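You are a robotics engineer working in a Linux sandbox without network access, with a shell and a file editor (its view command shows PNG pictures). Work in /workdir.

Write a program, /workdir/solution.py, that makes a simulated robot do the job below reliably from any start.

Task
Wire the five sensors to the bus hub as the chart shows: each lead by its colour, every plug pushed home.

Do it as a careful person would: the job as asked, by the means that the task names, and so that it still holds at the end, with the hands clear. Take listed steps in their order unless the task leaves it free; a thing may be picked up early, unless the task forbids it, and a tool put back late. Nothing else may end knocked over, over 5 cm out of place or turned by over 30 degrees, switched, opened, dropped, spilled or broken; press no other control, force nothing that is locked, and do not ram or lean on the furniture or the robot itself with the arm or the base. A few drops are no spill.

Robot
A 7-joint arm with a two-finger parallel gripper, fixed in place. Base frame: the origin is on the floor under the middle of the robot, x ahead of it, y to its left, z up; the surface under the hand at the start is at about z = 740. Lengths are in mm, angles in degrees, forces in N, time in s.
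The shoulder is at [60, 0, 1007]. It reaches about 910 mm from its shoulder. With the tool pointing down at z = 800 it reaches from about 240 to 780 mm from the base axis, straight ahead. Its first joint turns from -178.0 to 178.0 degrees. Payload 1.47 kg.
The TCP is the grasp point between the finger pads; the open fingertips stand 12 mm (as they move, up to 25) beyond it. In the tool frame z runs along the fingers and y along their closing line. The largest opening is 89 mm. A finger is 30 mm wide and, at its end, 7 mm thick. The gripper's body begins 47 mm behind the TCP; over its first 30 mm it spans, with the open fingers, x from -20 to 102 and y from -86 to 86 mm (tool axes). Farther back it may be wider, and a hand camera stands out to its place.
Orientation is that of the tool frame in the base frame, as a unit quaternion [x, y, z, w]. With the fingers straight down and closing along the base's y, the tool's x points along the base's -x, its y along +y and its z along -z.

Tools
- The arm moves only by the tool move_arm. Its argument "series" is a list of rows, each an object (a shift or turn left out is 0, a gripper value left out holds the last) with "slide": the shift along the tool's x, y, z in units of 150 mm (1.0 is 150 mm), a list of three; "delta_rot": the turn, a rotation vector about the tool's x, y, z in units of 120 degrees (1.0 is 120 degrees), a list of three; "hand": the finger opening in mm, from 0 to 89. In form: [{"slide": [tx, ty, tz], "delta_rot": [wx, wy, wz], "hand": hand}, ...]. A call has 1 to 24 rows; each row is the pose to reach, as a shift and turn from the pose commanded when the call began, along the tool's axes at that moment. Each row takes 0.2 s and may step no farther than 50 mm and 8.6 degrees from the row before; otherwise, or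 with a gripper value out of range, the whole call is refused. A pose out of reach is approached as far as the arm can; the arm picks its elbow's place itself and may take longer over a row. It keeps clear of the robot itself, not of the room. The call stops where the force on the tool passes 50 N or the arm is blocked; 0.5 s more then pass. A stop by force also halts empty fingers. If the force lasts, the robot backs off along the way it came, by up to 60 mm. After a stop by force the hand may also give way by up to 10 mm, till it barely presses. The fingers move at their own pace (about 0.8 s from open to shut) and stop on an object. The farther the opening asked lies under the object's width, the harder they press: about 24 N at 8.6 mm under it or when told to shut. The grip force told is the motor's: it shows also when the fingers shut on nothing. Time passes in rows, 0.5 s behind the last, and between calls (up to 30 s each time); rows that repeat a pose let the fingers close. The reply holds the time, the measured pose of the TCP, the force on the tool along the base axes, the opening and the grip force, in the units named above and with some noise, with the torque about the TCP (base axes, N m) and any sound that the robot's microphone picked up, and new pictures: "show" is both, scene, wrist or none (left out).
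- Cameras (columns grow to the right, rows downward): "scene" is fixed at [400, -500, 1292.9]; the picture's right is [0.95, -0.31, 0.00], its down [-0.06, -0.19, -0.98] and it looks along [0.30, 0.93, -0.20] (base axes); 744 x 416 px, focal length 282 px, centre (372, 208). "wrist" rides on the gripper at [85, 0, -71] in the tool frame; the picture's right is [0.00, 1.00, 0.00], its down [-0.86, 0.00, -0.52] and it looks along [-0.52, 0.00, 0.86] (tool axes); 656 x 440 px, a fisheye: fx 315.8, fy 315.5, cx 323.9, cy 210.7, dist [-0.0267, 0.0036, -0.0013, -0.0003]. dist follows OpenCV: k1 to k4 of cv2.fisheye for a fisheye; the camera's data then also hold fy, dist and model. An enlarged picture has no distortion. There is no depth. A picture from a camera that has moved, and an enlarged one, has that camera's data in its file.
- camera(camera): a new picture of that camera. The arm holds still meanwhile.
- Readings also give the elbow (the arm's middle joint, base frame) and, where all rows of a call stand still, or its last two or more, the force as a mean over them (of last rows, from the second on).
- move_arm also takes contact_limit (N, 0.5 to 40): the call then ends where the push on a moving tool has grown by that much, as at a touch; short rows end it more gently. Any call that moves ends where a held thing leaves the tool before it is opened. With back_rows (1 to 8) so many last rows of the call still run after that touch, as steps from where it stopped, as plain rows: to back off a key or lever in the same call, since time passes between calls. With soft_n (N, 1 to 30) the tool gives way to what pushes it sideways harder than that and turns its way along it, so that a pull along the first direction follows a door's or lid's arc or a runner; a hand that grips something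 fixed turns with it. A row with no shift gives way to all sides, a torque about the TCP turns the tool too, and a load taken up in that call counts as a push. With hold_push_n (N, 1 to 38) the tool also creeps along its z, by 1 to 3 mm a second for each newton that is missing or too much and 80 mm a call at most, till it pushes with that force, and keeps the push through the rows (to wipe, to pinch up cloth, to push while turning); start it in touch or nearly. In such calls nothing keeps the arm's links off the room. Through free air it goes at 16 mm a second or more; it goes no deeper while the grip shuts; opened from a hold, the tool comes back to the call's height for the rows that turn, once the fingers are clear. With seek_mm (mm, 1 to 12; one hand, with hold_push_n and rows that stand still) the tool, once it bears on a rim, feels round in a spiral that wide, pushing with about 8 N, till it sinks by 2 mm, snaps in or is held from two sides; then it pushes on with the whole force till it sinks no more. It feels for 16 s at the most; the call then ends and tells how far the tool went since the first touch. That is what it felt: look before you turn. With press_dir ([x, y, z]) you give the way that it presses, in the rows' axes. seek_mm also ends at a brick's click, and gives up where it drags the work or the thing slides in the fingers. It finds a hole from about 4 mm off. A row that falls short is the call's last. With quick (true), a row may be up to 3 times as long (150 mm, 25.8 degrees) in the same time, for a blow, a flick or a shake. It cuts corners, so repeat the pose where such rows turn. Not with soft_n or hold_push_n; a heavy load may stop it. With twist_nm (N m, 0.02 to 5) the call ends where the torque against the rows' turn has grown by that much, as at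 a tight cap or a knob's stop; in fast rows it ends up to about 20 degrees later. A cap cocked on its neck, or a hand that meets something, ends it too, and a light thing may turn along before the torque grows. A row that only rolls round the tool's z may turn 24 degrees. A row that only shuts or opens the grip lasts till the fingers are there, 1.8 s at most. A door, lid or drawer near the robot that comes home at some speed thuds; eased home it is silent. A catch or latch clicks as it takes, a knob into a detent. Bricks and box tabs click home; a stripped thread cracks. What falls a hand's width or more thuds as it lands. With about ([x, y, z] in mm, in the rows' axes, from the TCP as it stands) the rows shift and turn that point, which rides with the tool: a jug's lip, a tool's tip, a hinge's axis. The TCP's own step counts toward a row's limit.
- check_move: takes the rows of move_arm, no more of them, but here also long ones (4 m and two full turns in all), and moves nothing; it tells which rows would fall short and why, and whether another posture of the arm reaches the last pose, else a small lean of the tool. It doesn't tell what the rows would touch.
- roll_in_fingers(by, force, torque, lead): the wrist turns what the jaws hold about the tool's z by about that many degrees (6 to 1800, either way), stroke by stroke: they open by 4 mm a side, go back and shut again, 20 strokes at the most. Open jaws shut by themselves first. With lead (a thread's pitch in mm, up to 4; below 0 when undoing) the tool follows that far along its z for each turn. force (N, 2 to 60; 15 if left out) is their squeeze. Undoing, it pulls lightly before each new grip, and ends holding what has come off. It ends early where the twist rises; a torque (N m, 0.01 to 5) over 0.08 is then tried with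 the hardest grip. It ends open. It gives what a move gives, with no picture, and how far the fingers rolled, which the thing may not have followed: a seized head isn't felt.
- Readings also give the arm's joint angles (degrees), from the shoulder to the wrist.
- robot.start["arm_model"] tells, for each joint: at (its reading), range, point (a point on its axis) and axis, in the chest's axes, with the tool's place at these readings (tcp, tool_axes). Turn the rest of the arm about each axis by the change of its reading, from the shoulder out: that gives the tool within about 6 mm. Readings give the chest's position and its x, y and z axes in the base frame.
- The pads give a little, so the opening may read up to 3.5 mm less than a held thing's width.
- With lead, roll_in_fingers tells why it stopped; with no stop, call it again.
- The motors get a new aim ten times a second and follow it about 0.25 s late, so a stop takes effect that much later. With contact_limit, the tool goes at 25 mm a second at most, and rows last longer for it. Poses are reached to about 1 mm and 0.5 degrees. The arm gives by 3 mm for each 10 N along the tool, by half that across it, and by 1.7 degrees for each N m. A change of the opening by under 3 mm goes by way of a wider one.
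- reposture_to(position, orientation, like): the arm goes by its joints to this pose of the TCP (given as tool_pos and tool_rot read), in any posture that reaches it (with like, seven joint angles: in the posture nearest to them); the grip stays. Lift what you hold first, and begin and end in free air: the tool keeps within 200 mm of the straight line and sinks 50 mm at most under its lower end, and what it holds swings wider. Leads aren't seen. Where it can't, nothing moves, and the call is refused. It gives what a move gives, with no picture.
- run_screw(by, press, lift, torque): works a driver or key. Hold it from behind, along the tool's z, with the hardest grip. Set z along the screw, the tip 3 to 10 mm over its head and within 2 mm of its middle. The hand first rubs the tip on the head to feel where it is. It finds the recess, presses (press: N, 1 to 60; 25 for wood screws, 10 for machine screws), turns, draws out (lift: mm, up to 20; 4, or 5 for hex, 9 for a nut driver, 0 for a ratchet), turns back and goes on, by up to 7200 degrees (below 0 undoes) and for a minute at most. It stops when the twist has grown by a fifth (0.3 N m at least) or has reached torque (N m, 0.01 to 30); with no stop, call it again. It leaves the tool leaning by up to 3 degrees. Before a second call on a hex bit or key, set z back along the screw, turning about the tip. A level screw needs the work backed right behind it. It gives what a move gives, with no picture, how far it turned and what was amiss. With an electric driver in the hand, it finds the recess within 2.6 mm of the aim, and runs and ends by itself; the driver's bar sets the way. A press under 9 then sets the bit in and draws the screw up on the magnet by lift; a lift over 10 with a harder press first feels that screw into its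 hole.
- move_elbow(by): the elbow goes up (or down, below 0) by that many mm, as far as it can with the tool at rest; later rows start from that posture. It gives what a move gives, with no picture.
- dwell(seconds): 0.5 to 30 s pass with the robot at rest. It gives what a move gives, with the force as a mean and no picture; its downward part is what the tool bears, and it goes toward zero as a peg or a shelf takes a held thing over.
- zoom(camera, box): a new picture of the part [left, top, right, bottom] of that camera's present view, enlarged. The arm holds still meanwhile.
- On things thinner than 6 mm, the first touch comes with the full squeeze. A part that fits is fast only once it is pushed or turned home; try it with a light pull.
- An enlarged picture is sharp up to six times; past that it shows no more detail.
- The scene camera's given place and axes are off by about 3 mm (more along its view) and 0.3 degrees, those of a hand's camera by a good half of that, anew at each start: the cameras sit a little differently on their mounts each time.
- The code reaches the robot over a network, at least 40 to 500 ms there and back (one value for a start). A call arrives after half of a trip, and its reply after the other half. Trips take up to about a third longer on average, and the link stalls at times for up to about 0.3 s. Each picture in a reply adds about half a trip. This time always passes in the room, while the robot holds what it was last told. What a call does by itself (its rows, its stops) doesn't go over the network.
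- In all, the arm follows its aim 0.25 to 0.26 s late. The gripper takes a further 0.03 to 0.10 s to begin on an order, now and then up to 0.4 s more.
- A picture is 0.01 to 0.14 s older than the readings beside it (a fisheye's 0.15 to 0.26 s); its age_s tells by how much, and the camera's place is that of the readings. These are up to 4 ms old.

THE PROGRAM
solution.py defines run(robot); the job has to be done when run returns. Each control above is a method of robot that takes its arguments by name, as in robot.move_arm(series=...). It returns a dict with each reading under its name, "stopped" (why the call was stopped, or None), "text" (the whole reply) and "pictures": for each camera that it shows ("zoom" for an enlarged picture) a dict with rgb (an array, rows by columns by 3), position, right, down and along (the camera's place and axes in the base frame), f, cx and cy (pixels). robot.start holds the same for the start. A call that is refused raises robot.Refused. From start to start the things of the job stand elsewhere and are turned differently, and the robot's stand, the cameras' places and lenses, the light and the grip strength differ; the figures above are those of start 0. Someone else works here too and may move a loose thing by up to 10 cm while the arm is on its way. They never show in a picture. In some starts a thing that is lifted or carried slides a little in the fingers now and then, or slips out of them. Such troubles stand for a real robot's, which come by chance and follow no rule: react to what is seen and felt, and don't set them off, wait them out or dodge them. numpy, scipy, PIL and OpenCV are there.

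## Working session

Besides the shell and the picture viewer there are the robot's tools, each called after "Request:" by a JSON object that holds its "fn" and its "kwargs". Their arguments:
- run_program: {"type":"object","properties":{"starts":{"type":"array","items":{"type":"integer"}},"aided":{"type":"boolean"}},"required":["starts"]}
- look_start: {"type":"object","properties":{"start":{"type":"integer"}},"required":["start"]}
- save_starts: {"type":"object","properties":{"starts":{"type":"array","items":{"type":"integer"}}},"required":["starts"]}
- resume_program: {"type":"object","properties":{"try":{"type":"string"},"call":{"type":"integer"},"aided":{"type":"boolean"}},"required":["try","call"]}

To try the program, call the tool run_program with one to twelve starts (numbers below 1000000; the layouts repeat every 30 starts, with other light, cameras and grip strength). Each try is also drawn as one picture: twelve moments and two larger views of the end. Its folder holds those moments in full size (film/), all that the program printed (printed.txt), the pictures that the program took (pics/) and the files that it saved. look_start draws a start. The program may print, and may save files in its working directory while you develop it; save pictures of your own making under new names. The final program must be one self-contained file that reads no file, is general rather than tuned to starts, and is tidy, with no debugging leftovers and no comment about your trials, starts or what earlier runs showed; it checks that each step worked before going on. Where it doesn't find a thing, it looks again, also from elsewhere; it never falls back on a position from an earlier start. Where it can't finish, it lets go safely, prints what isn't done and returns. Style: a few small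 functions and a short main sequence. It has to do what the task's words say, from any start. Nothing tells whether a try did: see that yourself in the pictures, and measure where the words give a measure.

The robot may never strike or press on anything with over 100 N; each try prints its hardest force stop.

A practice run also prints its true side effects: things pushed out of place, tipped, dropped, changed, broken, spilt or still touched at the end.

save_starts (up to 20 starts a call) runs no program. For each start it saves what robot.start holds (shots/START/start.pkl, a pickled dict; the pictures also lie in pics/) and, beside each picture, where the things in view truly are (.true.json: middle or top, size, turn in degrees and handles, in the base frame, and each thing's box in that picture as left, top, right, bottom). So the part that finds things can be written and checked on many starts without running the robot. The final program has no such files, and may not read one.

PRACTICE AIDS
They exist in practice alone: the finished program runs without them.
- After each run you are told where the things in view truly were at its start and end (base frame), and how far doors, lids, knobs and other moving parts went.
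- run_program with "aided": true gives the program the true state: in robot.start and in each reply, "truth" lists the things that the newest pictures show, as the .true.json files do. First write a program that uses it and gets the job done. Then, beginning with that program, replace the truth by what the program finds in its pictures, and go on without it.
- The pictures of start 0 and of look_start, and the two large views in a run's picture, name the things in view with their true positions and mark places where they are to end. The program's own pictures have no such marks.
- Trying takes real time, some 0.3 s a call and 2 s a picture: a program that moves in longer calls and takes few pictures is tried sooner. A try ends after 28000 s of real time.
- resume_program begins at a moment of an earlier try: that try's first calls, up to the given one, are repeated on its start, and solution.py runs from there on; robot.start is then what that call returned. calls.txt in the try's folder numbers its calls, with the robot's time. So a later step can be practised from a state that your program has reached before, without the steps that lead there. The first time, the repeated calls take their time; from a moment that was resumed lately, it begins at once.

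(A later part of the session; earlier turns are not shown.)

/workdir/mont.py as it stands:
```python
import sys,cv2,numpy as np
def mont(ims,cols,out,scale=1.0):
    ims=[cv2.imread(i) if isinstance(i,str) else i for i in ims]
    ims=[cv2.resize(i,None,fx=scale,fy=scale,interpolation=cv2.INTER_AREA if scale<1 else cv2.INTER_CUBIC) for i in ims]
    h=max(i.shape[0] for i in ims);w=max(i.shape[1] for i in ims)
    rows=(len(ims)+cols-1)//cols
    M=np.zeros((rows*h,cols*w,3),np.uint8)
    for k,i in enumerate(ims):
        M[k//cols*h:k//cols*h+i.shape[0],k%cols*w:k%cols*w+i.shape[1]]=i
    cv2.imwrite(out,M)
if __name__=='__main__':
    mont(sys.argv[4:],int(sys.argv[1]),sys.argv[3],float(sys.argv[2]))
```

Request:
{"fn": "run_program", "kwargs": {"starts": [305,306,313,312,311,323,329,328,317,307,321,303]}}

```text
start 305: the program ran to its end; ended at 1198 s after 544 calls; force stops 0; side effects: none; picture: runs/023_start305/film.png
truly, at the start (base frame, mm): red lead middle [207.0, 441.0, 743.0]; red plug middle [228.0, 569.0, 746.0], turned -22.0 degrees; red plug middle [274.0, 552.0, 746.0], turned -17.0 degrees; yellow lead middle [328.0, 207.0, 741.0]; yellow plug middle [378.0, 326.0, 746.0], turned -34.0 degrees; yellow plug middle [418.0, 300.0, 746.0], turned -34.0 degrees; green lead middle [321.0, 387.0, 742.0]; green plug middle [419.0, 472.0, 746.0], turned -60.0 degrees; green plug middle [443.0, 431.0, 746.0], turned -60.0 degrees; blue lead middle [77.0, 623.0, 742.0]; blue plug middle [137.0, 738.0, 746.0], turned -38.0 degrees; blue plug middle [175.0, 708.0, 746.0], turned -38.0 degrees; black lead middle [251.0, 478.0, 744.0]; black plug middle [343.0, 582.0, 746.0], turned -51.0 degrees; black plug middle [361.0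, 527.0, 746.0], turned -43.0 degrees
truly, at the end (base frame, mm): red lead middle [197.0, 584.0, 754.0]; red plug middle [260.0, 698.0, 772.0], turned -45.0 degrees; red plug middle [317.0, 642.0, 772.0], turned -45.0 degrees; yellow lead middle [354.0, 451.0, 758.0]; yellow plug middle [341.0, 617.0, 772.0], turned -45.0 degrees; yellow plug middle [522.0, 437.0, 772.0], turned -45.0 degrees; green lead middle [207.0, 589.0, 757.0]; green plug middle [211.0, 748.0, 772.0], turned -45.0 degrees; green plug middle [366.0, 592.0, 772.0], turned -45.0 degrees; blue lead middle [404.0, 401.0, 757.0]; blue plug middle [391.0, 568.0, 772.0], turned -45.0 degrees; blue plug middle [571.0, 387.0, 772.0], turned -45.0 degrees; black lead middle [364.0, 419.0, 753.0]; black plug middle [416.0, 543.0, 772.0], turned -45.0 degrees; black plug middle [472.0, 486.0, 772.0], turned -45.0 degrees
The black lead didn't get to its lane at this attempt.
Something was heard to fall.
All ten plugs are home.

start 306: the program ran to its end; ended at 1164 s after 489 calls; force stops 0; side effects: none; picture: runs/023_start306/film.png
truly, at the start (base frame, mm): red lead middle [226.0, 464.0, 742.0]; red plug middle [336.0, 533.0, 746.0], turned -69.0 degrees; red plug middle [354.0, 488.0, 746.0], turned -69.0 degrees; yellow lead middle [510.0, 241.0, 743.0]; yellow plug middle [589.0, 343.0, 746.0], turned -48.0 degrees; yellow plug middle [621.0, 307.0, 746.0], turned -48.0 degrees; green lead middle [447.0, 278.0, 743.0]; green plug middle [466.0, 406.0, 746.0], turned -17.0 degrees; green plug middle [512.0, 391.0, 746.0], turned -25.0 degrees; blue lead middle [174.0, 532.0, 742.0]; blue plug middle [243.0, 642.0, 746.0], turned -43.0 degrees; blue plug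 middle [278.0, 610.0, 746.0], turned -43.0 degrees; black lead middle [335.0, 377.0, 742.0]; black plug middle [413.0, 481.0, 746.0], turned -47.0 degrees; black plug middle [446.0, 446.0, 746.0], turned -47.0 degrees
truly, at the end (base frame, mm): red lead middle [269.0, 512.0, 754.0]; red plug middle [331.0, 628.0, 772.0], turned -45.0 degrees; red plug middle [387.0, 571.0, 772.0], turned -45.0 degrees; yellow lead middle [428.0, 378.0, 756.0]; yellow plug middle [412.0, 547.0, 772.0], turned -94.0 degrees; yellow plug middle [592.0, 366.0, 772.0], turned -45.0 degrees; green lead middle [279.0, 517.0, 758.0]; green plug middle [281.0, 677.0, 772.0], turned -45.0 degrees; green plug middle [437.0, 522.0, 772.0], turned -45.0 degrees; blue lead middle [474.0, 330.0, 758.0]; blue plug middle [462.0, 497.0, 772.0], turned -45.0 degrees; blue plug middle [642.0, 317.0, 772.0], turned -45.0 degrees; black lead middle [424.0, 357.0, 755.0]; black plug middle [486.0, 472.0, 772.0], turned -45.0 degrees; black plug middle [543.0, 416.0, 772.0], turned -45.0 degrees
All ten plugs are home.

start 313: the program ran to its end; ended at 979 s after 455 calls; force stops 0; side effects: none; picture: runs/023_start313/film.png
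truly, at the start (base frame, mm): red lead middle [284.0, 327.0, 742.0]; red plug middle [317.0, 452.0, 746.0], turned -25.0 degrees; red plug middle [360.0, 432.0, 746.0], turned -25.0 degrees; yellow lead middle [399.0, 189.0, 742.0]; yellow plug middle [476.0, 293.0, 746.0], turned -47.0 degrees; yellow plug middle [509.0, 258.0, 746.0], turned -47.0 degrees; green lead middle [448.0, 234.0, 747.0]; green plug middle [529.0, 331.0, 746.0], turned -50.0 degrees; green plug middle [560.0, 295.0, 746.0], turned -50.0 degrees; blue lead middle [202.0, 454.0, 742.0]; blue plug middle [285.0, 554.0, 746.0], turned -29.0 degrees; black lead middle [382.0, 371.0, 742.0]; black plug middle [439.0, 488.0, 746.0], turned -37.0 degrees; black plug middle [478.0, 459.0, 746.0], turned -37.0 degrees
truly, at the end (base frame, mm): red lead middle [304.0, 477.0, 753.0]; red plug middle [366.0, 593.0, 772.0], turned -45.0 degrees; red plug middle [423.0, 536.0, 772.0], turned -45.0 degrees; yellow lead middle [461.0, 346.0, 756.0]; yellow plug middle [448.0, 511.0, 772.0], turned -45.0 degrees; yellow plug middle [628.0, 331.0, 772.0], turned -45.0 degrees; green lead middle [312.0, 485.0, 760.0]; green plug middle [317.0, 642.0, 772.0], turned -45.0 degrees; green plug middle [472.0, 486.0, 772.0], turned -45.0 degrees; blue lead middle [510.0, 295.0, 757.0]; blue plug middle [497.0, 462.0, 772.0], turned -45.0 degrees; blue plug middle [677.0, 281.0, 772.0], turned -45.0 degrees; black lead middle [459.0, 322.0, 754.0]; black plug middle [522.0, 437.0, 772.0], turned -45.0 degrees; black plug middle [578.0, 380.0, 772.0], turned -45.0 degrees
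All ten plugs are home.

start 312: the program ran to its end; ended at 852 s after 468 calls; force stops 0; side effects: none; picture: runs/023_start312/film.png
truly, at the start (base frame, mm): red lead middle [240.0, 492.0, 742.0]; red plug middle [319.0, 595.0, 746.0], turned -48.0 degrees; red plug middle [351.0, 559.0, 746.0], turned -48.0 degrees; yellow lead middle [309.0, 221.0, 741.0]; yellow plug middle [420.0, 271.0, 746.0], turned -74.0 degrees; yellow plug middle [437.0, 256.0, 746.0], turned -71.0 degrees; green lead middle [333.0, 318.0, 742.0]; green plug middle [400.0, 425.0, 746.0], turned -52.0 degrees; green plug middle [440.0, 396.0, 746.0], turned -41.0 degrees; blue lead middle [115.0, 566.0, 742.0]; blue plug middle [229.0, 628.0, 746.0], turned -72.0 degrees; blue plug middle [244.0, 583.0, 746.0], turned -72.0 degrees; black lead middle [354.0, 396.0, 743.0]; black plug middle [441.0, 498.0, 746.0], turned -48.0 degrees; black plug middle [465.0, 455.0, 746.0], turned -46.0 degrees
truly, at the end (base frame, mm): red lead middle [289.0, 532.0, 757.0]; red plug middle [296.0, 663.0, 772.0], turned -45.0 degrees; red plug middle [352.0, 606.0, 772.0], turned -45.0 degrees; yellow lead middle [391.0, 414.0, 757.0]; yellow plug middle [377.0, 582.0, 772.0], turned -45.0 degrees; yellow plug middle [557.0, 402.0, 772.0], turned -45.0 degrees; green lead middle [243.0, 554.0, 756.0]; green plug middle [246.0, 713.0, 772.0], turned -45.0 degrees; green plug middle [402.0, 557.0, 772.0], turned -45.0 degrees; blue lead middle [439.0, 366.0, 758.0]; blue plug middle [426.0, 532.0, 772.0], turned -45.0 degrees; blue plug middle [607.0, 352.0, 772.0], turned -45.0 degrees; black lead middle [393.0, 389.0, 754.0]; black plug middle [451.0, 508.0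, 772.0], turned -45.0 degrees; black plug middle [508.0, 451.0, 772.0], turned -83.0 degrees
The yellow plug for port 2 didn't go in at this attempt.
The yellow plug for port 2 didn't go in at this attempt.
All ten plugs are home.

start 311: the program ran to its end; ended at 1077 s after 531 calls; force stops 0; side effects: none; picture: runs/023_start311/film.png
truly, at the start (base frame, mm): red lead middle [94.0, 491.0, 744.0]; red plug middle [202.0, 567.0, 746.0], turned -55.0 degrees; red plug middle [215.0, 520.0, 746.0], turned -63.0 degrees; yellow lead middle [396.0, 230.0, 742.0]; yellow plug middle [487.0, 323.0, 746.0], turned -55.0 degrees; yellow plug middle [515.0, 284.0, 746.0], turned -55.0 degrees; green lead middle [268.0, 328.0, 742.0]; green plug middle [353.0, 427.0, 746.0], turned -51.0 degrees; green plug middle [383.0, 389.0, 746.0], turned -51.0 degrees; blue lead middle [105.0, 468.0, 743.0]; blue plug middle [97.0, 598.0, 746.0], turned -13.0 degrees; blue plug middle [146.0, 592.0, 746.0], turned -8.0 degrees; black lead middle [247.0, 436.0, 742.0]; black plug middle [312.0, 549.0, 746.0], turned -40.0 degrees; black plug middle [348.0, 518.0, 746.0], turned -40.0 degrees
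truly, at the end (base frame, mm): red lead middle [165.0, 546.0, 753.0]; red plug middle [225.0, 663.0, 772.0], turned -45.0 degrees; red plug middle [281.0, 607.0, 772.0], turned -45.0 degrees; yellow lead middle [319.0, 415.0, 757.0]; yellow plug middle [306.0, 582.0, 772.0], turned -45.0 degrees; yellow plug middle [486.0, 402.0, 772.0], turned -45.0 degrees; green lead middle [173.0, 552.0, 757.0]; green plug middle [175.0, 713.0, 772.0], turned -45.0 degrees; green plug middle [331.0, 557.0, 772.0], turned -45.0 degrees; blue lead middle [368.0, 366.0, 757.0]; blue plug middle [356.0, 532.0, 772.0], turned -45.0 degrees; blue plug middle [536.0, 352.0, 772.0], turned -45.0 degrees; black lead middle [319.0, 392.0, 753.0]; black plug middle [380.0, 508.0, 772.0], turned -45.0 degrees; black plug middle [437.0, 451.0, 772.0], turned -45.0 degrees
The red plug for port B didn't go in at this attempt.
The red plug for port B didn't go in at this attempt.
All ten plugs are home.

start 323: the program ran to its end; ended at 911 s after 459 calls; force stops 0; side effects: none; picture: runs/023_start323/film.png
truly, at the start (base frame, mm): red lead middle [144.0, 549.0, 742.0]; red plug middle [249.0, 631.0, 746.0], turned -73.0 degrees; red plug middle [264.0, 585.0, 746.0], turned -73.0 degrees; yellow lead middle [296.0, 275.0, 744.0]; yellow plug middle [417.0, 321.0, 746.0], turned -75.0 degrees; yellow plug middle [427.0, 274.0, 746.0], turned -80.0 degrees; green lead middle [239.0, 280.0, 743.0]; green plug middle [288.0, 402.0, 746.0], turned -34.0 degrees; green plug middle [327.0, 373.0, 746.0], turned -34.0 degrees; blue lead middle [51.0, 588.0, 742.0]; blue plug middle [165.0, 650.0, 746.0], turned -72.0 degrees; blue plug middle [180.0,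 604.0, 746.0], turned -72.0 degrees; black lead middle [226.0, 432.0, 742.0]; black plug middle [327.0, 514.0, 746.0], turned -62.0 degrees; black plug middle [350.0, 472.0, 746.0], turned -62.0 degrees
truly, at the end (base frame, mm): red lead middle [177.0, 536.0, 754.0]; red plug middle [225.0, 663.0, 772.0], turned -45.0 degrees; red plug middle [281.0, 607.0, 772.0], turned -45.0 degrees; yellow lead middle [320.0, 416.0, 756.0]; yellow plug middle [306.0, 582.0, 772.0], turned 114.0 degrees; yellow plug middle [486.0, 402.0, 772.0], turned -45.0 degrees; green lead middle [172.0, 553.0, 757.0]; green plug middle [175.0, 713.0, 772.0], turned -45.0 degrees; green plug middle [331.0, 557.0, 772.0], turned -45.0 degrees; blue lead middle [368.0, 366.0, 756.0]; blue plug middle [356.0, 532.0, 772.0], turned -45.0 degrees; blue plug middle [536.0, 352.0, 772.0], turned -45.0 degrees; black lead middle [318.0, 393.0, 753.0]; black plug middle [380.0, 508.0, 772.0], turned -45.0 degrees; black plug middle [437.0, 451.0, 772.0], turned -45.0 degrees
All ten plugs are home.

start 329: the program ran to its end; ended at 1020 s after 505 calls; force stops 0; side effects: none; picture: runs/023_start329/film.png
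truly, at the start (base frame, mm): red lead middle [168.0, 580.0, 744.0]; red plug middle [279.0, 660.0, 746.0], turned -62.0 degrees; red plug middle [290.0, 599.0, 746.0], turned -66.0 degrees; yellow lead middle [444.0, 255.0, 742.0]; yellow plug middle [444.0, 385.0, 746.0], turned -11.0 degrees; yellow plug middle [491.0, 376.0, 746.0], turned -11.0 degrees; green lead middle [300.0, 352.0, 742.0]; green plug middle [373.0, 459.0, 746.0], turned -45.0 degrees; green plug middle [407.0, 425.0, 746.0], turned -45.0 degrees; blue lead middle [198.0, 587.0, 743.0]; blue plug middle [194.0, 719.0, 746.0], turned -9.0 degrees; blue plug middle [240.0, 707.0, 746.0], turned -10.0 degrees; black lead middle [201.0, 427.0, 742.0]; black plug middle [266.0, 540.0, 746.0], turned -40.0 degrees; black plug middle [302.0, 509.0, 746.0], turned -40.0 degrees
truly, at the end (base frame, mm): red lead middle [202.0, 588.0, 771.0]; red plug middle [317.0, 642.0, 772.0], turned 135.0 degrees; red plug middle [260.0, 699.0, 772.0], turned 135.0 degrees; yellow lead middle [356.0, 451.0, 754.0]; yellow plug middle [342.0, 617.0, 772.0], turned -45.0 degrees; yellow plug middle [522.0, 437.0, 772.0], turned -45.0 degrees; green lead middle [207.0, 590.0, 756.0]; green plug middle [211.0, 748.0, 772.0], turned -45.0 degrees; green plug middle [366.0, 592.0, 772.0], turned -45.0 degrees; blue lead middle [403.0, 401.0, 757.0]; blue plug middle [391.0, 568.0, 772.0], turned -45.0 degrees; blue plug middle [571.0, 388.0, 772.0], turned -46.0 degrees; black lead middle [354.0, 428.0, 754.0]; black plug middle [416.0, 543.0, 772.0], turned -45.0 degrees; black plug middle [472.0, 486.0, 772.0], turned -45.0 degrees
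All ten plugs are home.

start 328: the program ran to its end; ended at 1147 s after 521 calls; force stops 0; side effects: none; picture: runs/023_start328/film.png
truly, at the start (base frame, mm): red lead middle [362.0, 191.0, 742.0]; red plug middle [468.0, 265.0, 746.0], turned -66.0 degrees; red plug middle [488.0, 221.0, 746.0], turned -66.0 degrees; yellow lead middle [430.0, -137.0, 742.0]; yellow plug middle [554.0, -101.0, 746.0], turned -85.0 degrees; yellow plug middle [559.0, -149.0, 746.0], turned -85.0 degrees; green lead middle [400.0, 18.0, 742.0]; green plug middle [522.0, 62.0, 746.0], turned -81.0 degrees; green plug middle [530.0, 14.0, 746.0], turned -81.0 degrees; blue lead middle [307.0, 390.0, 742.0]; blue plug middle [433.0, 356.0, 746.0], turned -116.0 degrees; blue plug middle [412.0, 313.0, 746.0], turned -116.0 degrees; black lead middle [430.0, 240.0, 747.0]; black plug middle [556.0, 215.0, 746.0], turned -113.0 degrees; black plug middle [537.0, 171.0, 746.0], turned -113.0 degrees
truly, at the end (base frame, mm): red lead middle [453.0, 267.0, 754.0]; red plug middle [578.0, 310.0, 772.0], turned -90.0 degrees; red plug middle [578.0, 230.0, 772.0], turned -90.0 degrees; yellow lead middle [470.0, 68.0, 758.0]; yellow plug middle [578.0, 195.0, 772.0], turned -90.0 degrees; yellow plug middle [578.0, -60.0, 772.0], turned -90.0 degrees; green lead middle [462.0, 268.0, 758.0]; green plug middle [578.0, 380.0, 772.0], turned -90.0 degrees; green plug middle [578.0, 160.0, 772.0], turned -90.0 degrees; blue lead middle [469.0, 0.0, 759.0]; blue plug middle [578.0, 125.0, 772.0], turned -90.0 degrees; blue plug middle [578.0, -130.0, 772.0], turned -90.0 degrees; black lead middle [454.0, 52.0, 755.0]; black plug middle [578.0, 90.0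, 772.0], turned -90.0 degrees; black plug middle [578.0, 10.0, 772.0], turned -90.0 degrees
All ten plugs are home.

start 317: the program ran to its end; ended at 814 s after 420 calls; force stops 0; side effects: none; picture: runs/023_start317/film.png
truly, at the start (base frame, mm): red lead middle [182.0, 494.0, 742.0]; red plug middle [297.0, 554.0, 746.0], turned -73.0 degrees; red plug middle [311.0, 508.0, 746.0], turned -73.0 degrees; yellow lead middle [446.0, 193.0, 742.0]; yellow plug middle [554.0, 266.0, 746.0], turned -67.0 degrees; yellow plug middle [573.0, 222.0, 746.0], turned -67.0 degrees; green lead middle [348.0, 239.0, 743.0]; green plug middle [450.0, 317.0, 746.0], turned -61.0 degrees; green plug middle [475.0, 276.0, 746.0], turned -64.0 degrees; blue lead middle [79.0, 605.0, 742.0]; blue plug middle [197.0, 665.0, 746.0], turned -83.0 degrees; blue plug middle [203.0, 617.0, 746.0], turned -83.0 degrees; black lead middle [358.0, 319.0, 743.0]; black plug middle [407.0, 440.0, 746.0], turned -32.0 degrees; black plug middle [448.0, 413.0, 746.0], turned -32.0 degrees
truly, at the end (base frame, mm): red lead middle [237.0, 473.0, 754.0]; red plug middle [296.0, 592.0, 772.0], turned -45.0 degrees; red plug middle [352.0, 536.0, 772.0], turned -45.0 degrees; yellow lead middle [391.0, 345.0, 756.0]; yellow plug middle [377.0, 511.0, 772.0], turned -45.0 degrees; yellow plug middle [557.0, 331.0, 772.0], turned -45.0 degrees; green lead middle [244.0, 482.0, 757.0]; green plug middle [246.0, 642.0, 772.0], turned -45.0 degrees; green plug middle [402.0, 487.0, 772.0], turned -45.0 degrees; blue lead middle [442.0, 292.0, 757.0]; blue plug middle [426.0, 462.0, 772.0], turned -45.0 degrees; blue plug middle [606.0, 281.0, 772.0],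 turned -45.0 degrees; black lead middle [389.0, 332.0, 756.0]; black plug middle [451.0, 437.0, 772.0], turned 135.0 degrees; black plug middle [508.0, 380.0, 772.0], turned 135.0 degrees
All ten plugs are home.

start 307: the program ran to its end; ended at 1269 s after 632 calls; force stops 0; side effects: none; picture: runs/023_start307/film.png
truly, at the start (base frame, mm): red lead middle [285.0, 424.0, 742.0]; red plug middle [309.0, 552.0, 746.0], turned -21.0 degrees; red plug middle [354.0, 534.0, 746.0], turned -21.0 degrees; yellow lead middle [471.0, 220.0, 742.0]; yellow plug middle [558.0, 316.0, 746.0], turned -53.0 degrees; yellow plug middle [588.0, 278.0, 746.0], turned -53.0 degrees; green lead middle [258.0, 281.0, 742.0]; green plug middle [339.0, 383.0, 746.0], turned -49.0 degrees; green plug middle [370.0, 346.0, 746.0], turned -49.0 degrees; blue lead middle [159.0, 494.0, 742.0]; blue plug middle [191.0, 620.0, 746.0], turned -25.0 degrees; blue plug middle [235.0, 600.0, 746.0], turned -25.0 degrees; black lead middle [365.0, 362.0, 746.0]; black plug middle [379.0, 489.0, 746.0], turned -15.0 degrees; black plug middle [425.0, 476.0, 746.0], turned -15.0 degrees; orange brush block middle [81.0, 682.0, 777.0], turned -45.0 degrees
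truly, at the end (base frame, mm): red lead middle [272.0, 510.0, 754.0]; red plug middle [331.0, 628.0, 772.0], turned -45.0 degrees; red plug middle [387.0, 571.0, 772.0], turned -45.0 degrees; yellow lead middle [426.0, 380.0, 755.0]; yellow plug middle [412.0, 547.0, 772.0], turned -45.0 degrees; yellow plug middle [592.0, 366.0, 772.0], turned -45.0 degrees; green lead middle [278.0, 519.0, 757.0]; green plug middle [281.0, 677.0, 772.0], turned -45.0 degrees; green plug middle [437.0, 522.0, 772.0], turned -45.0 degrees; blue lead middle [473.0, 331.0, 759.0]; blue plug middle [462.0, 497.0, 772.0], turned -45.0 degrees; blue plug middle [642.0, 317.0, 772.0], turned -45.0 degrees; black lead middle [422.0, 362.0, 755.0]; black plug middle [486.0, 472.0, 772.0], turned -45.0 degrees; black plug middle [543.0, 416.0, 772.0], turned -45.0 degrees
All ten plugs are home.

start 321: the program ran to its end; ended at 1441 s after 625 calls; force stops 0; side effects: none; picture: runs/023_start321/film.png
truly, at the start (base frame, mm): red lead middle [270.0, 348.0, 743.0]; red plug middle [284.0, 482.0, 746.0], turned -16.0 degrees; red plug middle [326.0, 460.0, 746.0], turned -16.0 degrees; yellow lead middle [458.0, 230.0, 744.0]; yellow plug middle [544.0, 338.0, 746.0], turned -49.0 degrees; yellow plug middle [569.0, 282.0, 746.0], turned -45.0 degrees; green lead middle [469.0, 267.0, 743.0]; green plug middle [482.0, 395.0, 746.0], turned -18.0 degrees; green plug middle [529.0, 384.0, 746.0], turned -14.0 degrees; blue lead middle [185.0, 488.0, 742.0]; blue plug middle [204.0, 617.0, 746.0], turned -19.0 degrees; blue plug middle [250.0, 601.0, 746.0], turned -19.0 degrees; black lead middle [328.0, 320.0, 743.0]; black plug middle [384.0, 433.0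, 746.0], turned -39.0 degrees; black plug middle [426.0, 410.0, 746.0], turned -38.0 degrees
truly, at the end (base frame, mm): red lead middle [273.0, 508.0, 754.0]; red plug middle [331.0, 628.0, 772.0], turned -45.0 degrees; red plug middle [387.0, 571.0, 772.0], turned -45.0 degrees; yellow lead middle [426.0, 378.0, 758.0]; yellow plug middle [412.0, 546.0, 772.0], turned -45.0 degrees; yellow plug middle [593.0, 366.0, 772.0], turned -45.0 degrees; green lead middle [278.0, 517.0, 757.0]; green plug middle [281.0, 677.0, 772.0], turned -44.0 degrees; green plug middle [437.0, 522.0, 772.0], turned -45.0 degrees; blue lead middle [473.0, 331.0, 758.0]; blue plug middle [462.0, 497.0, 772.0], turned -45.0 degrees; blue plug middle [642.0, 317.0, 772.0], turned -45.0 degrees; black lead middle [428.0, 354.0, 755.0]; black plug middle [543.0, 416.0, 772.0], turned 135.0 degrees; black plug middle [486.0, 472.0, 772.0], turned 135.0 degrees
All ten plugs are home.

start 303: the program ran to its end; ended at 896 s after 437 calls; force stops 0; side effects: none; picture: runs/023_start303/film.png
truly, at the start (base frame, mm): red lead middle [405.0, 246.0, 742.0]; red plug middle [532.0, 274.0, 746.0], turned -88.0 degrees; red plug middle [533.0, 226.0, 746.0], turned -88.0 degrees; yellow lead middle [310.0, -38.0, 742.0]; yellow plug middle [439.0, -48.0, 746.0], turned -105.0 degrees; yellow plug middle [427.0, -94.0, 746.0], turned -105.0 degrees; green lead middle [348.0, 41.0, 742.0]; green plug middle [475.0, 70.0, 746.0], turned -88.0 degrees; green plug middle [476.0, 22.0, 746.0], turned -88.0 degrees; blue lead middle [378.0, 380.0, 742.0]; blue plug middle [507.0, 395.0, 746.0], turned -94.0 degrees; blue plug middle [504.0, 347.0, 746.0],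 turned -94.0 degrees; black lead middle [424.0, 172.0, 742.0]; black plug middle [554.0, 179.0, 746.0], turned -98.0 degrees; black plug middle [547.0, 131.0, 746.0], turned -98.0 degrees
truly, at the end (base frame, mm): red lead middle [452.0, 268.0, 754.0]; red plug middle [578.0, 310.0, 772.0], turned -90.0 degrees; red plug middle [578.0, 230.0, 772.0], turned -90.0 degrees; yellow lead middle [470.0, 68.0, 757.0]; yellow plug middle [578.0, 195.0, 772.0], turned -90.0 degrees; yellow plug middle [578.0, -60.0, 772.0], turned -90.0 degrees; green lead middle [463.0, 268.0, 758.0]; green plug middle [578.0, 380.0, 772.0], turned -90.0 degrees; green plug middle [578.0, 160.0, 772.0], turned -90.0 degrees; blue lead middle [469.0, -2.0, 755.0]; blue plug middle [578.0, 125.0, 772.0], turned -90.0 degrees; blue plug middle [578.0, -130.0, 772.0], turned -90.0 degrees; black lead middle [453.0, 48.0, 753.0]; black plug middle [578.0, 90.0, 772.0], turned -90.0 degrees; black plug middle [578.0, 10.0, 772.0], turned -90.0 degrees
All ten plugs are home.
```

```bash
cd /workdir; ls runs/023_start306/pics | tail -4; cat > t_last.py <<'E'
import sys,glob,cv2,numpy as np
from mont import mont
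ims=[]
for a in sys.argv[1:]:
    d,k=a.split(':'); f=sorted(glob.glob('runs/'+d.replace('_','_start')+'/pics/*wrist.png'))
    im=cv2.imread(f[-10+'B12DA34E5C'.index(k)])[10:210,180:470]; im=cv2.resize(im,None,fx=2,fy=2,interpolation=cv2.INTER_CUBIC)
    cv2.putText(im,a,(4,390),0,0.8,(255,0,0),2); ims.append(im)
mont(ims,3,'v/a.png',1.0)
E
python t_last.py 023_306:2 023_312:C 023_323:2
```

```text
536_wrist.json
536_wrist.png
539_wrist.json
539_wrist.png
```

View /workdir/v/a.png

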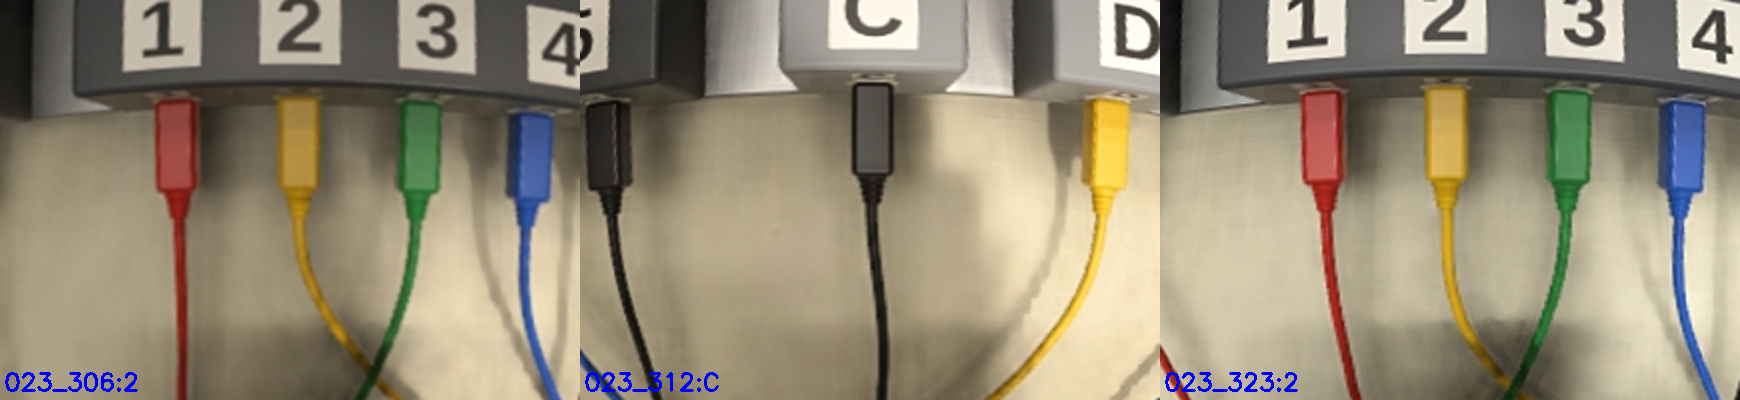

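Request:
{"fn": "run_program", "kwargs": {"starts": [1202,1208,1220,1222,1224,1225,1226,1227,1215]}}

```text
start 1202: the program ran to its end; ended at 1282 s after 597 calls; force stops 0; side effects: none; picture: runs/024_start1202/film.png
truly, at the start (base frame, mm): red lead middle [248.0, 485.0, 742.0]; red plug middle [285.0, 610.0, 746.0], turned -26.0 degrees; red plug middle [327.0, 588.0, 746.0], turned -28.0 degrees; yellow lead middle [447.0, 160.0, 742.0]; yellow plug middle [475.0, 286.0, 746.0], turned -23.0 degrees; yellow plug middle [519.0, 268.0, 746.0], turned -23.0 degrees; green lead middle [338.0, 407.0, 742.0]; green plug middle [456.0, 460.0, 746.0], turned -76.0 degrees; green plug middle [467.0, 414.0, 746.0], turned -76.0 degrees; blue lead middle [88.0, 524.0, 742.0]; blue plug middle [178.0, 618.0, 746.0], turned -54.0 degrees; blue plug middle [205.0, 579.0, 746.0], turned -54.0 degrees; black lead middle [295.0, 458.0, 744.0]; black plug middle [392.0, 544.0, 746.0], turned -57.0 degrees; black plug middle [416.0, 507.0, 746.0], turned -60.0 degrees
truly, at the end (base frame, mm): red lead middle [232.0, 550.0, 754.0]; red plug middle [296.0, 663.0, 772.0], turned -45.0 degrees; red plug middle [352.0, 607.0, 772.0], turned -45.0 degrees; yellow lead middle [390.0, 415.0, 756.0]; yellow plug middle [377.0, 582.0, 772.0], turned -45.0 degrees; yellow plug middle [557.0, 402.0, 772.0], turned -45.0 degrees; green lead middle [243.0, 553.0, 756.0]; green plug middle [246.0, 713.0, 772.0], turned -45.0 degrees; green plug middle [402.0, 557.0, 772.0], turned -45.0 degrees; blue lead middle [439.0, 366.0, 757.0]; blue plug middle [426.0, 532.0, 772.0], turned -45.0 degrees; blue plug middle [607.0, 352.0, 772.0], turned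 -45.0 degrees; black lead middle [386.0, 397.0, 755.0]; black plug middle [451.0, 508.0, 772.0], turned -45.0 degrees; black plug middle [508.0, 451.0, 772.0], turned -45.0 degrees
The green lead didn't get to its lane at this attempt.
All ten plugs are home.

start 1208: the program ran to its end; ended at 1047 s after 527 calls; force stops 0; side effects: none; picture: runs/024_start1208/film.png
truly, at the start (base frame, mm): red lead middle [440.0, 211.0, 743.0]; red plug middle [566.0, 185.0, 746.0], turned -117.0 degrees; red plug middle [549.0, 139.0, 746.0], turned -107.0 degrees; yellow lead middle [356.0, -218.0, 742.0]; yellow plug middle [462.0, -142.0, 746.0], turned -65.0 degrees; yellow plug middle [482.0, -186.0, 746.0], turned -65.0 degrees; green lead middle [368.0, -99.0, 742.0]; green plug middle [484.0, -40.0, 746.0], turned -74.0 degrees; green plug middle [497.0, -87.0, 746.0], turned -74.0 degrees; blue lead middle [439.0, 189.0, 744.0]; blue plug middle [530.0, 284.0, 746.0], turned -59.0 degrees; blue plug middle [556.0, 242.0, 746.0], turned -52.0 degrees; black lead middle [364.0, 2.0, 742.0]; black plug middle [477.0, 67.0, 746.0], turned -71.0 degrees; black plug middle [493.0, 21.0, 746.0], turned -71.0 degrees; orange brush block middle [440.0, 425.0, 777.0], turned -90.0 degrees
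truly, at the end (base frame, mm): red lead middle [454.0, 159.0, 757.0]; red plug middle [578.0, 130.0, 772.0], turned 90.0 degrees; red plug middle [578.0, 210.0, 772.0], turned 90.0 degrees; yellow lead middle [470.0, -33.0, 756.0]; yellow plug middle [578.0, 95.0, 772.0], turned -90.0 degrees; yellow plug middle [578.0, -160.0, 772.0], turned -90.0 degrees; green lead middle [463.0, 168.0, 758.0]; green plug middle [578.0, 280.0, 772.0], turned -90.0 degrees; green plug middle [578.0, 60.0, 772.0], turned -90.0 degrees; blue lead middle [469.0, -101.0, 756.0]; blue plug middle [578.0, 25.0, 772.0], turned -90.0 degrees; blue plug middle [578.0, -230.0, 772.0], turned -90.0 degrees; black lead middle [453.0, -49.0, 753.0]; black plug middle [578.0, -10.0, 772.0], turned -90.0 degrees; black plug middle [578.0, -90.0, 772.0], turned -90.0 degrees
The green lead didn't get to its lane at this attempt.
The red plug for port B didn't go in at this attempt.
All ten plugs are home.

start 1220: the program ran to its end; ended at 1225 s after 610 calls; force stops 0; side effects: none; picture: runs/024_start1220/film.png
truly, at the start (base frame, mm): red lead middle [436.0, 249.0, 746.0]; red plug middle [565.0, 244.0, 746.0], turned -105.0 degrees; red plug middle [553.0, 197.0, 746.0], turned -105.0 degrees; yellow lead middle [412.0, -67.0, 743.0]; yellow plug middle [542.0, -85.0, 746.0], turned -107.0 degrees; yellow plug middle [525.0, -130.0, 746.0], turned -109.0 degrees; green lead middle [428.0, -24.0, 743.0]; green plug middle [549.0, 26.0, 746.0], turned -74.0 degrees; green plug middle [553.0, -8.0, 746.0], turned -74.0 degrees; blue lead middle [346.0, 293.0, 742.0]; blue plug middle [471.0, 330.0, 746.0], turned -84.0 degrees; blue plug middle [476.0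, 282.0, 746.0], turned -84.0 degrees; black lead middle [399.0, 154.0, 742.0]; black plug middle [529.0, 156.0, 746.0], turned -100.0 degrees; black plug middle [521.0, 109.0, 746.0], turned -100.0 degrees; brown stock carton middle [725.0, -335.0, 760.0], turned -87.0 degrees
truly, at the end (base frame, mm): red lead middle [457.0, 281.0, 759.0]; red plug middle [578.0, 310.0, 772.0], turned -90.0 degrees; red plug middle [578.0, 230.0, 772.0], turned -90.0 degrees; yellow lead middle [469.0, 68.0, 757.0]; yellow plug middle [578.0, 195.0, 772.0], turned -90.0 degrees; yellow plug middle [578.0, -60.0, 772.0], turned -90.0 degrees; green lead middle [464.0, 269.0, 756.0]; green plug middle [578.0, 380.0, 772.0], turned -90.0 degrees; green plug middle [578.0, 160.0, 772.0], turned -90.0 degrees; blue lead middle [469.0, -3.0, 757.0]; blue plug middle [578.0, 125.0, 772.0], turned -90.0 degrees; blue plug middle [578.0, -130.0, 772.0], turned -90.0 degrees; black lead middle [453.0, 51.0, 752.0]; black plug middle [578.0, 90.0, 772.0], turned -90.0 degrees; black plug middle [578.0, 10.0, 772.0], turned -90.0 degrees
All ten plugs are home.

start 1222: the program ran to its end; ended at 1861 s after 703 calls; force stops 0; side effects: none; picture: runs/024_start1222/film.png
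truly, at the start (base frame, mm): red lead middle [213.0, 419.0, 744.0]; red plug middle [328.0, 476.0, 746.0], turned -69.0 degrees; red plug middle [342.0, 430.0, 746.0], turned -76.0 degrees; yellow lead middle [482.0, 141.0, 743.0]; yellow plug middle [573.0, 229.0, 746.0], turned -60.0 degrees; yellow plug middle [604.0, 192.0, 746.0], turned -58.0 degrees; green lead middle [457.0, 220.0, 744.0]; green plug middle [503.0, 344.0, 746.0], turned -30.0 degrees; green plug middle [541.0, 315.0, 746.0], turned -31.0 degrees; blue lead middle [184.0, 495.0, 744.0]; blue plug middle [256.0, 605.0, 746.0], turned -44.0 degrees; blue plug middle [289.0, 570.0, 746.0], turned -45.0 degrees; black lead middle [301.0, 373.0, 742.0]; black plug middle [407.0, 450.0, 746.0], turned -69.0 degrees; black plug middle [424.0, 405.0, 746.0], turned -69.0 degrees; knurled ring nut middle [4.0, 555.0, 746.0], turned -45.0 degrees
truly, at the end (base frame, mm): red lead middle [273.0, 438.0, 754.0]; red plug middle [331.0, 557.0, 772.0], turned -45.0 degrees; red plug middle [387.0, 501.0, 772.0], turned -45.0 degrees; yellow lead middle [425.0, 309.0, 757.0]; yellow plug middle [412.0, 476.0, 772.0], turned -45.0 degrees; yellow plug middle [593.0, 296.0, 772.0], turned -45.0 degrees; green lead middle [276.0, 449.0, 760.0]; green plug middle [437.0, 451.0, 772.0], turned 135.0 degrees; green plug middle [281.0, 607.0, 772.0], turned 135.0 degrees; blue lead middle [474.0, 260.0, 757.0]; blue plug middle [462.0, 426.0, 772.0], turned -45.0 degrees; blue plug middle [642.0, 246.0, 772.0], turned -45.0 degrees; black lead middle [431.0, 281.0, 753.0]; black plug middle [486.0, 401.0, 772.0], turned -45.0 degrees; black plug middle [543.0, 345.0, 772.0], turned -45.0 degrees
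The black lead didn't get to its lane at this attempt.
All ten plugs are home.

start 1224: the program ran to its end; ended at 940 s after 481 calls; force stops 0; side effects: none; picture: runs/024_start1224/film.png
truly, at the start (base frame, mm): red lead middle [209.0, 392.0, 742.0]; red plug middle [260.0, 511.0, 746.0], turned -34.0 degrees; red plug middle [299.0, 484.0, 746.0], turned -34.0 degrees; yellow lead middle [326.0, 226.0, 742.0]; yellow plug middle [383.0, 343.0, 746.0], turned -37.0 degrees; yellow plug middle [422.0, 314.0, 746.0], turned -37.0 degrees; green lead middle [427.0, 280.0, 743.0]; green plug middle [484.0, 396.0, 746.0], turned -37.0 degrees; green plug middle [522.0, 367.0, 746.0], turned -37.0 degrees; blue lead middle [61.0, 602.0, 742.0]; blue plug middle [170.0, 672.0, 746.0], turned -68.0 degrees; blue plug middle [188.0, 628.0, 746.0], turned -68.0 degrees; black lead middle [342.0, 427.0, 742.0]; black plug middle [345.0, 557.0, 746.0], turned -12.0 degrees; black plug middle [392.0, 547.0, 746.0], turned -12.0 degrees; knurled ring nut middle [-32.0, 661.0, 746.0], turned -45.0 degrees
truly, at the end (base frame, mm): red lead middle [237.0, 545.0, 754.0]; red plug middle [295.0, 663.0, 772.0], turned -45.0 degrees; red plug middle [352.0, 607.0, 772.0], turned -45.0 degrees; yellow lead middle [391.0, 416.0, 754.0]; yellow plug middle [377.0, 582.0, 772.0], turned -45.0 degrees; yellow plug middle [557.0, 402.0, 772.0], turned -45.0 degrees; green lead middle [243.0, 552.0, 757.0]; green plug middle [246.0, 713.0, 772.0], turned -45.0 degrees; green plug middle [401.0, 557.0, 772.0], turned -45.0 degrees; blue lead middle [439.0, 366.0, 757.0]; blue plug middle [426.0, 532.0, 772.0], turned -45.0 degrees; blue plug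 middle [607.0, 352.0, 772.0], turned -45.0 degrees; black lead middle [389.0, 392.0, 754.0]; black plug middle [451.0, 508.0, 772.0], turned -45.0 degrees; black plug middle [508.0, 451.0, 772.0], turned -45.0 degrees
The black lead didn't get to its lane at this attempt.
All ten plugs are home.

start 1225: the program ran to its end; ended at 817 s after 452 calls; force stops 0; side effects: none; picture: runs/024_start1225/film.png
truly, at the start (base frame, mm): red lead middle [228.0, 523.0, 742.0]; red plug middle [326.0, 608.0, 746.0], turned -60.0 degrees; red plug middle [350.0, 567.0, 746.0], turned -60.0 degrees; yellow lead middle [370.0, 221.0, 742.0]; yellow plug middle [474.0, 299.0, 746.0], turned -64.0 degrees; yellow plug middle [495.0, 256.0, 746.0], turned -64.0 degrees; green lead middle [346.0, 343.0, 742.0]; green plug middle [428.0, 444.0, 746.0], turned -50.0 degrees; green plug middle [459.0, 407.0, 746.0], turned -50.0 degrees; blue lead middle [112.0, 589.0, 742.0]; blue plug middle [195.0, 690.0, 746.0], turned -50.0 degrees; blue plug middle [226.0, 653.0, 746.0], turned -50.0 degrees; black lead middle [272.0, 383.0, 742.0]; black plug middle [342.0, 493.0, 746.0], turned -43.0 degrees; black plug middle [377.0, 460.0, 746.0], turned -43.0 degrees; orange brush block middle [46.0, 718.0, 777.0], turned -45.0 degrees
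truly, at the end (base frame, mm): red lead middle [237.0, 544.0, 754.0]; red plug middle [296.0, 663.0, 772.0], turned -45.0 degrees; red plug middle [352.0, 607.0, 772.0], turned -45.0 degrees; yellow lead middle [390.0, 415.0, 757.0]; yellow plug middle [377.0, 582.0, 772.0], turned -45.0 degrees; yellow plug middle [557.0, 402.0, 772.0], turned -45.0 degrees; green lead middle [244.0, 552.0, 757.0]; green plug middle [246.0, 713.0, 772.0], turned -45.0 degrees; green plug middle [402.0, 557.0, 772.0], turned -45.0 degrees; blue lead middle [439.0, 366.0, 756.0]; blue plug middle [426.0, 532.0, 772.0], turned -45.0 degrees; blue plug middle [607.0, 352.0, 772.0], turned -45.0 degrees; black lead middle [390.0, 392.0, 753.0]; black plug middle [451.0, 508.0, 772.0], turned -45.0 degrees; black plug middle [508.0, 451.0, 772.0], turned -45.0 degrees
All ten plugs are home.

start 1226: the program ran to its end; ended at 1058 s after 519 calls; force stops 0; side effects: none; picture: runs/024_start1226/film.png
truly, at the start (base frame, mm): red lead middle [173.0, 433.0, 742.0]; red plug middle [215.0, 555.0, 746.0], turned -30.0 degrees; red plug middle [257.0, 532.0, 746.0], turned -30.0 degrees; yellow lead middle [343.0, 189.0, 743.0]; yellow plug middle [407.0, 301.0, 746.0], turned -38.0 degrees; yellow plug middle [444.0, 271.0, 746.0], turned -39.0 degrees; green lead middle [385.0, 279.0, 742.0]; green plug middle [421.0, 390.0, 746.0], turned -40.0 degrees; green plug middle [473.0, 388.0, 746.0], turned -28.0 degrees; blue lead middle [59.0, 627.0, 742.0]; blue plug middle [164.0, 703.0, 746.0], turned -65.0 degrees; blue plug middle [185.0, 660.0, 746.0], turned -65.0 degrees; black lead middle [272.0, 360.0, 742.0]; black plug middle [291.0, 488.0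, 746.0], turned -19.0 degrees; black plug middle [337.0, 472.0, 746.0], turned -19.0 degrees
truly, at the end (base frame, mm): red lead middle [202.0, 509.0, 754.0]; red plug middle [260.0, 628.0, 772.0], turned -45.0 degrees; red plug middle [317.0, 571.0, 772.0], turned -45.0 degrees; yellow lead middle [355.0, 379.0, 757.0]; yellow plug middle [341.0, 546.0, 772.0], turned -45.0 degrees; yellow plug middle [522.0, 366.0, 772.0], turned -45.0 degrees; green lead middle [209.0, 516.0, 757.0]; green plug middle [211.0, 677.0, 772.0], turned -45.0 degrees; green plug middle [366.0, 522.0, 772.0], turned -45.0 degrees; blue lead middle [404.0, 331.0, 757.0]; blue plug middle [391.0, 497.0, 772.0], turned -45.0 degrees; blue plug middle [571.0, 317.0, 772.0], turned -45.0 degrees; black lead middle [354.0, 357.0, 753.0]; black plug middle [416.0, 472.0, 772.0], turned -44.0 degrees; black plug middle [472.0, 416.0, 772.0], turned -45.0 degrees
All ten plugs are home.

start 1227: the program ran to its end; ended at 1041 s after 545 calls; force stops 0; side effects: none; picture: runs/024_start1227/film.png
truly, at the start (base frame, mm): red lead middle [142.0, 453.0, 742.0]; red plug middle [187.0, 575.0, 746.0], turned -31.0 degrees; red plug middle [229.0, 550.0, 746.0], turned -31.0 degrees; yellow lead middle [358.0, 265.0, 743.0]; yellow plug middle [475.0, 323.0, 746.0], turned -73.0 degrees; yellow plug middle [487.0, 276.0, 746.0], turned -70.0 degrees; green lead middle [366.0, 273.0, 744.0]; green plug middle [383.0, 402.0, 746.0], turned -20.0 degrees; green plug middle [429.0, 387.0, 746.0], turned -21.0 degrees; blue lead middle [3.0, 545.0, 742.0]; blue plug middle [102.0, 629.0, 746.0], turned -60.0 degrees; blue plug middle [126.0, 588.0, 746.0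], turned -60.0 degrees; black lead middle [226.0, 370.0, 742.0]; black plug middle [300.0, 477.0, 746.0], turned -45.0 degrees; black plug middle [334.0, 443.0, 746.0], turned -45.0 degrees
truly, at the end (base frame, mm): red lead middle [167.0, 544.0, 754.0]; red plug middle [225.0, 663.0, 772.0], turned -45.0 degrees; red plug middle [281.0, 607.0, 772.0], turned -45.0 degrees; yellow lead middle [322.0, 414.0, 757.0]; yellow plug middle [306.0, 582.0, 772.0], turned -45.0 degrees; yellow plug middle [486.0, 402.0, 772.0], turned -45.0 degrees; green lead middle [173.0, 552.0, 758.0]; green plug middle [175.0, 713.0, 772.0], turned -45.0 degrees; green plug middle [331.0, 557.0, 772.0], turned -45.0 degrees; blue lead middle [368.0, 366.0, 757.0]; blue plug middle [356.0, 532.0, 772.0], turned -45.0 degrees; blue plug middle [536.0, 352.0, 772.0], turned -45.0 degrees; black lead middle [317.0, 394.0, 753.0]; black plug middle [380.0, 508.0, 772.0], turned -45.0 degrees; black plug middle [437.0, 451.0, 772.0], turned -45.0 degrees
The yellow lead didn't get to its lane at this attempt.
All ten plugs are home.

start 1215: the program ran to its end; ended at 1036 s after 556 calls; force stops 0; side effects: none; picture: runs/024_start1215/film.png
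truly, at the start (base frame, mm): red lead middle [194.0, 476.0, 742.0]; red plug middle [224.0, 602.0, 746.0], turned -24.0 degrees; red plug middle [268.0, 583.0, 746.0], turned -24.0 degrees; yellow lead middle [305.0, 318.0, 743.0]; yellow plug middle [427.0, 368.0, 746.0], turned -76.0 degrees; yellow plug middle [432.0, 322.0, 746.0], turned -73.0 degrees; green lead middle [268.0, 351.0, 743.0]; green plug middle [346.0, 455.0, 746.0], turned -48.0 degrees; green plug middle [379.0, 419.0, 746.0], turned -49.0 degrees; blue lead middle [-3.0, 550.0, 742.0]; blue plug middle [89.0, 642.0, 746.0], turned -56.0 degrees; blue plug middle [116.0, 602.0, 746.0], turned -56.0 degrees; black lead middle [185.0, 397.0, 743.0]; black plug middle [256.0, 505.0, 746.0], turned -44.0 degrees; black plug middle [292.0, 472.0, 746.0], turned -44.0 degrees
truly, at the end (base frame, mm): red lead middle [166.0, 544.0, 754.0]; red plug middle [225.0, 663.0, 772.0], turned -45.0 degrees; red plug middle [281.0, 606.0, 772.0], turned -45.0 degrees; yellow lead middle [321.0, 416.0, 756.0]; yellow plug middle [486.0, 402.0, 772.0], turned 135.0 degrees; yellow plug middle [306.0, 582.0, 772.0], turned 135.0 degrees; green lead middle [174.0, 551.0, 759.0]; green plug middle [175.0, 713.0, 772.0], turned -45.0 degrees; green plug middle [331.0, 557.0, 772.0], turned -45.0 degrees; blue lead middle [368.0, 366.0, 757.0]; blue plug middle [356.0, 532.0, 772.0], turned -45.0 degrees; blue plug middle [536.0, 352.0, 772.0], turned -45.0 degrees; black lead middle [317.0, 394.0, 754.0]; black plug middle [380.0, 508.0, 772.0], turned -45.0 degrees; black plug middle [437.0, 451.0, 772.0], turned -45.0 degrees
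The yellow lead didn't get to its lane at this attempt.
The yellow plug for port 2 didn't go in at this attempt.
All ten plugs are home.
```

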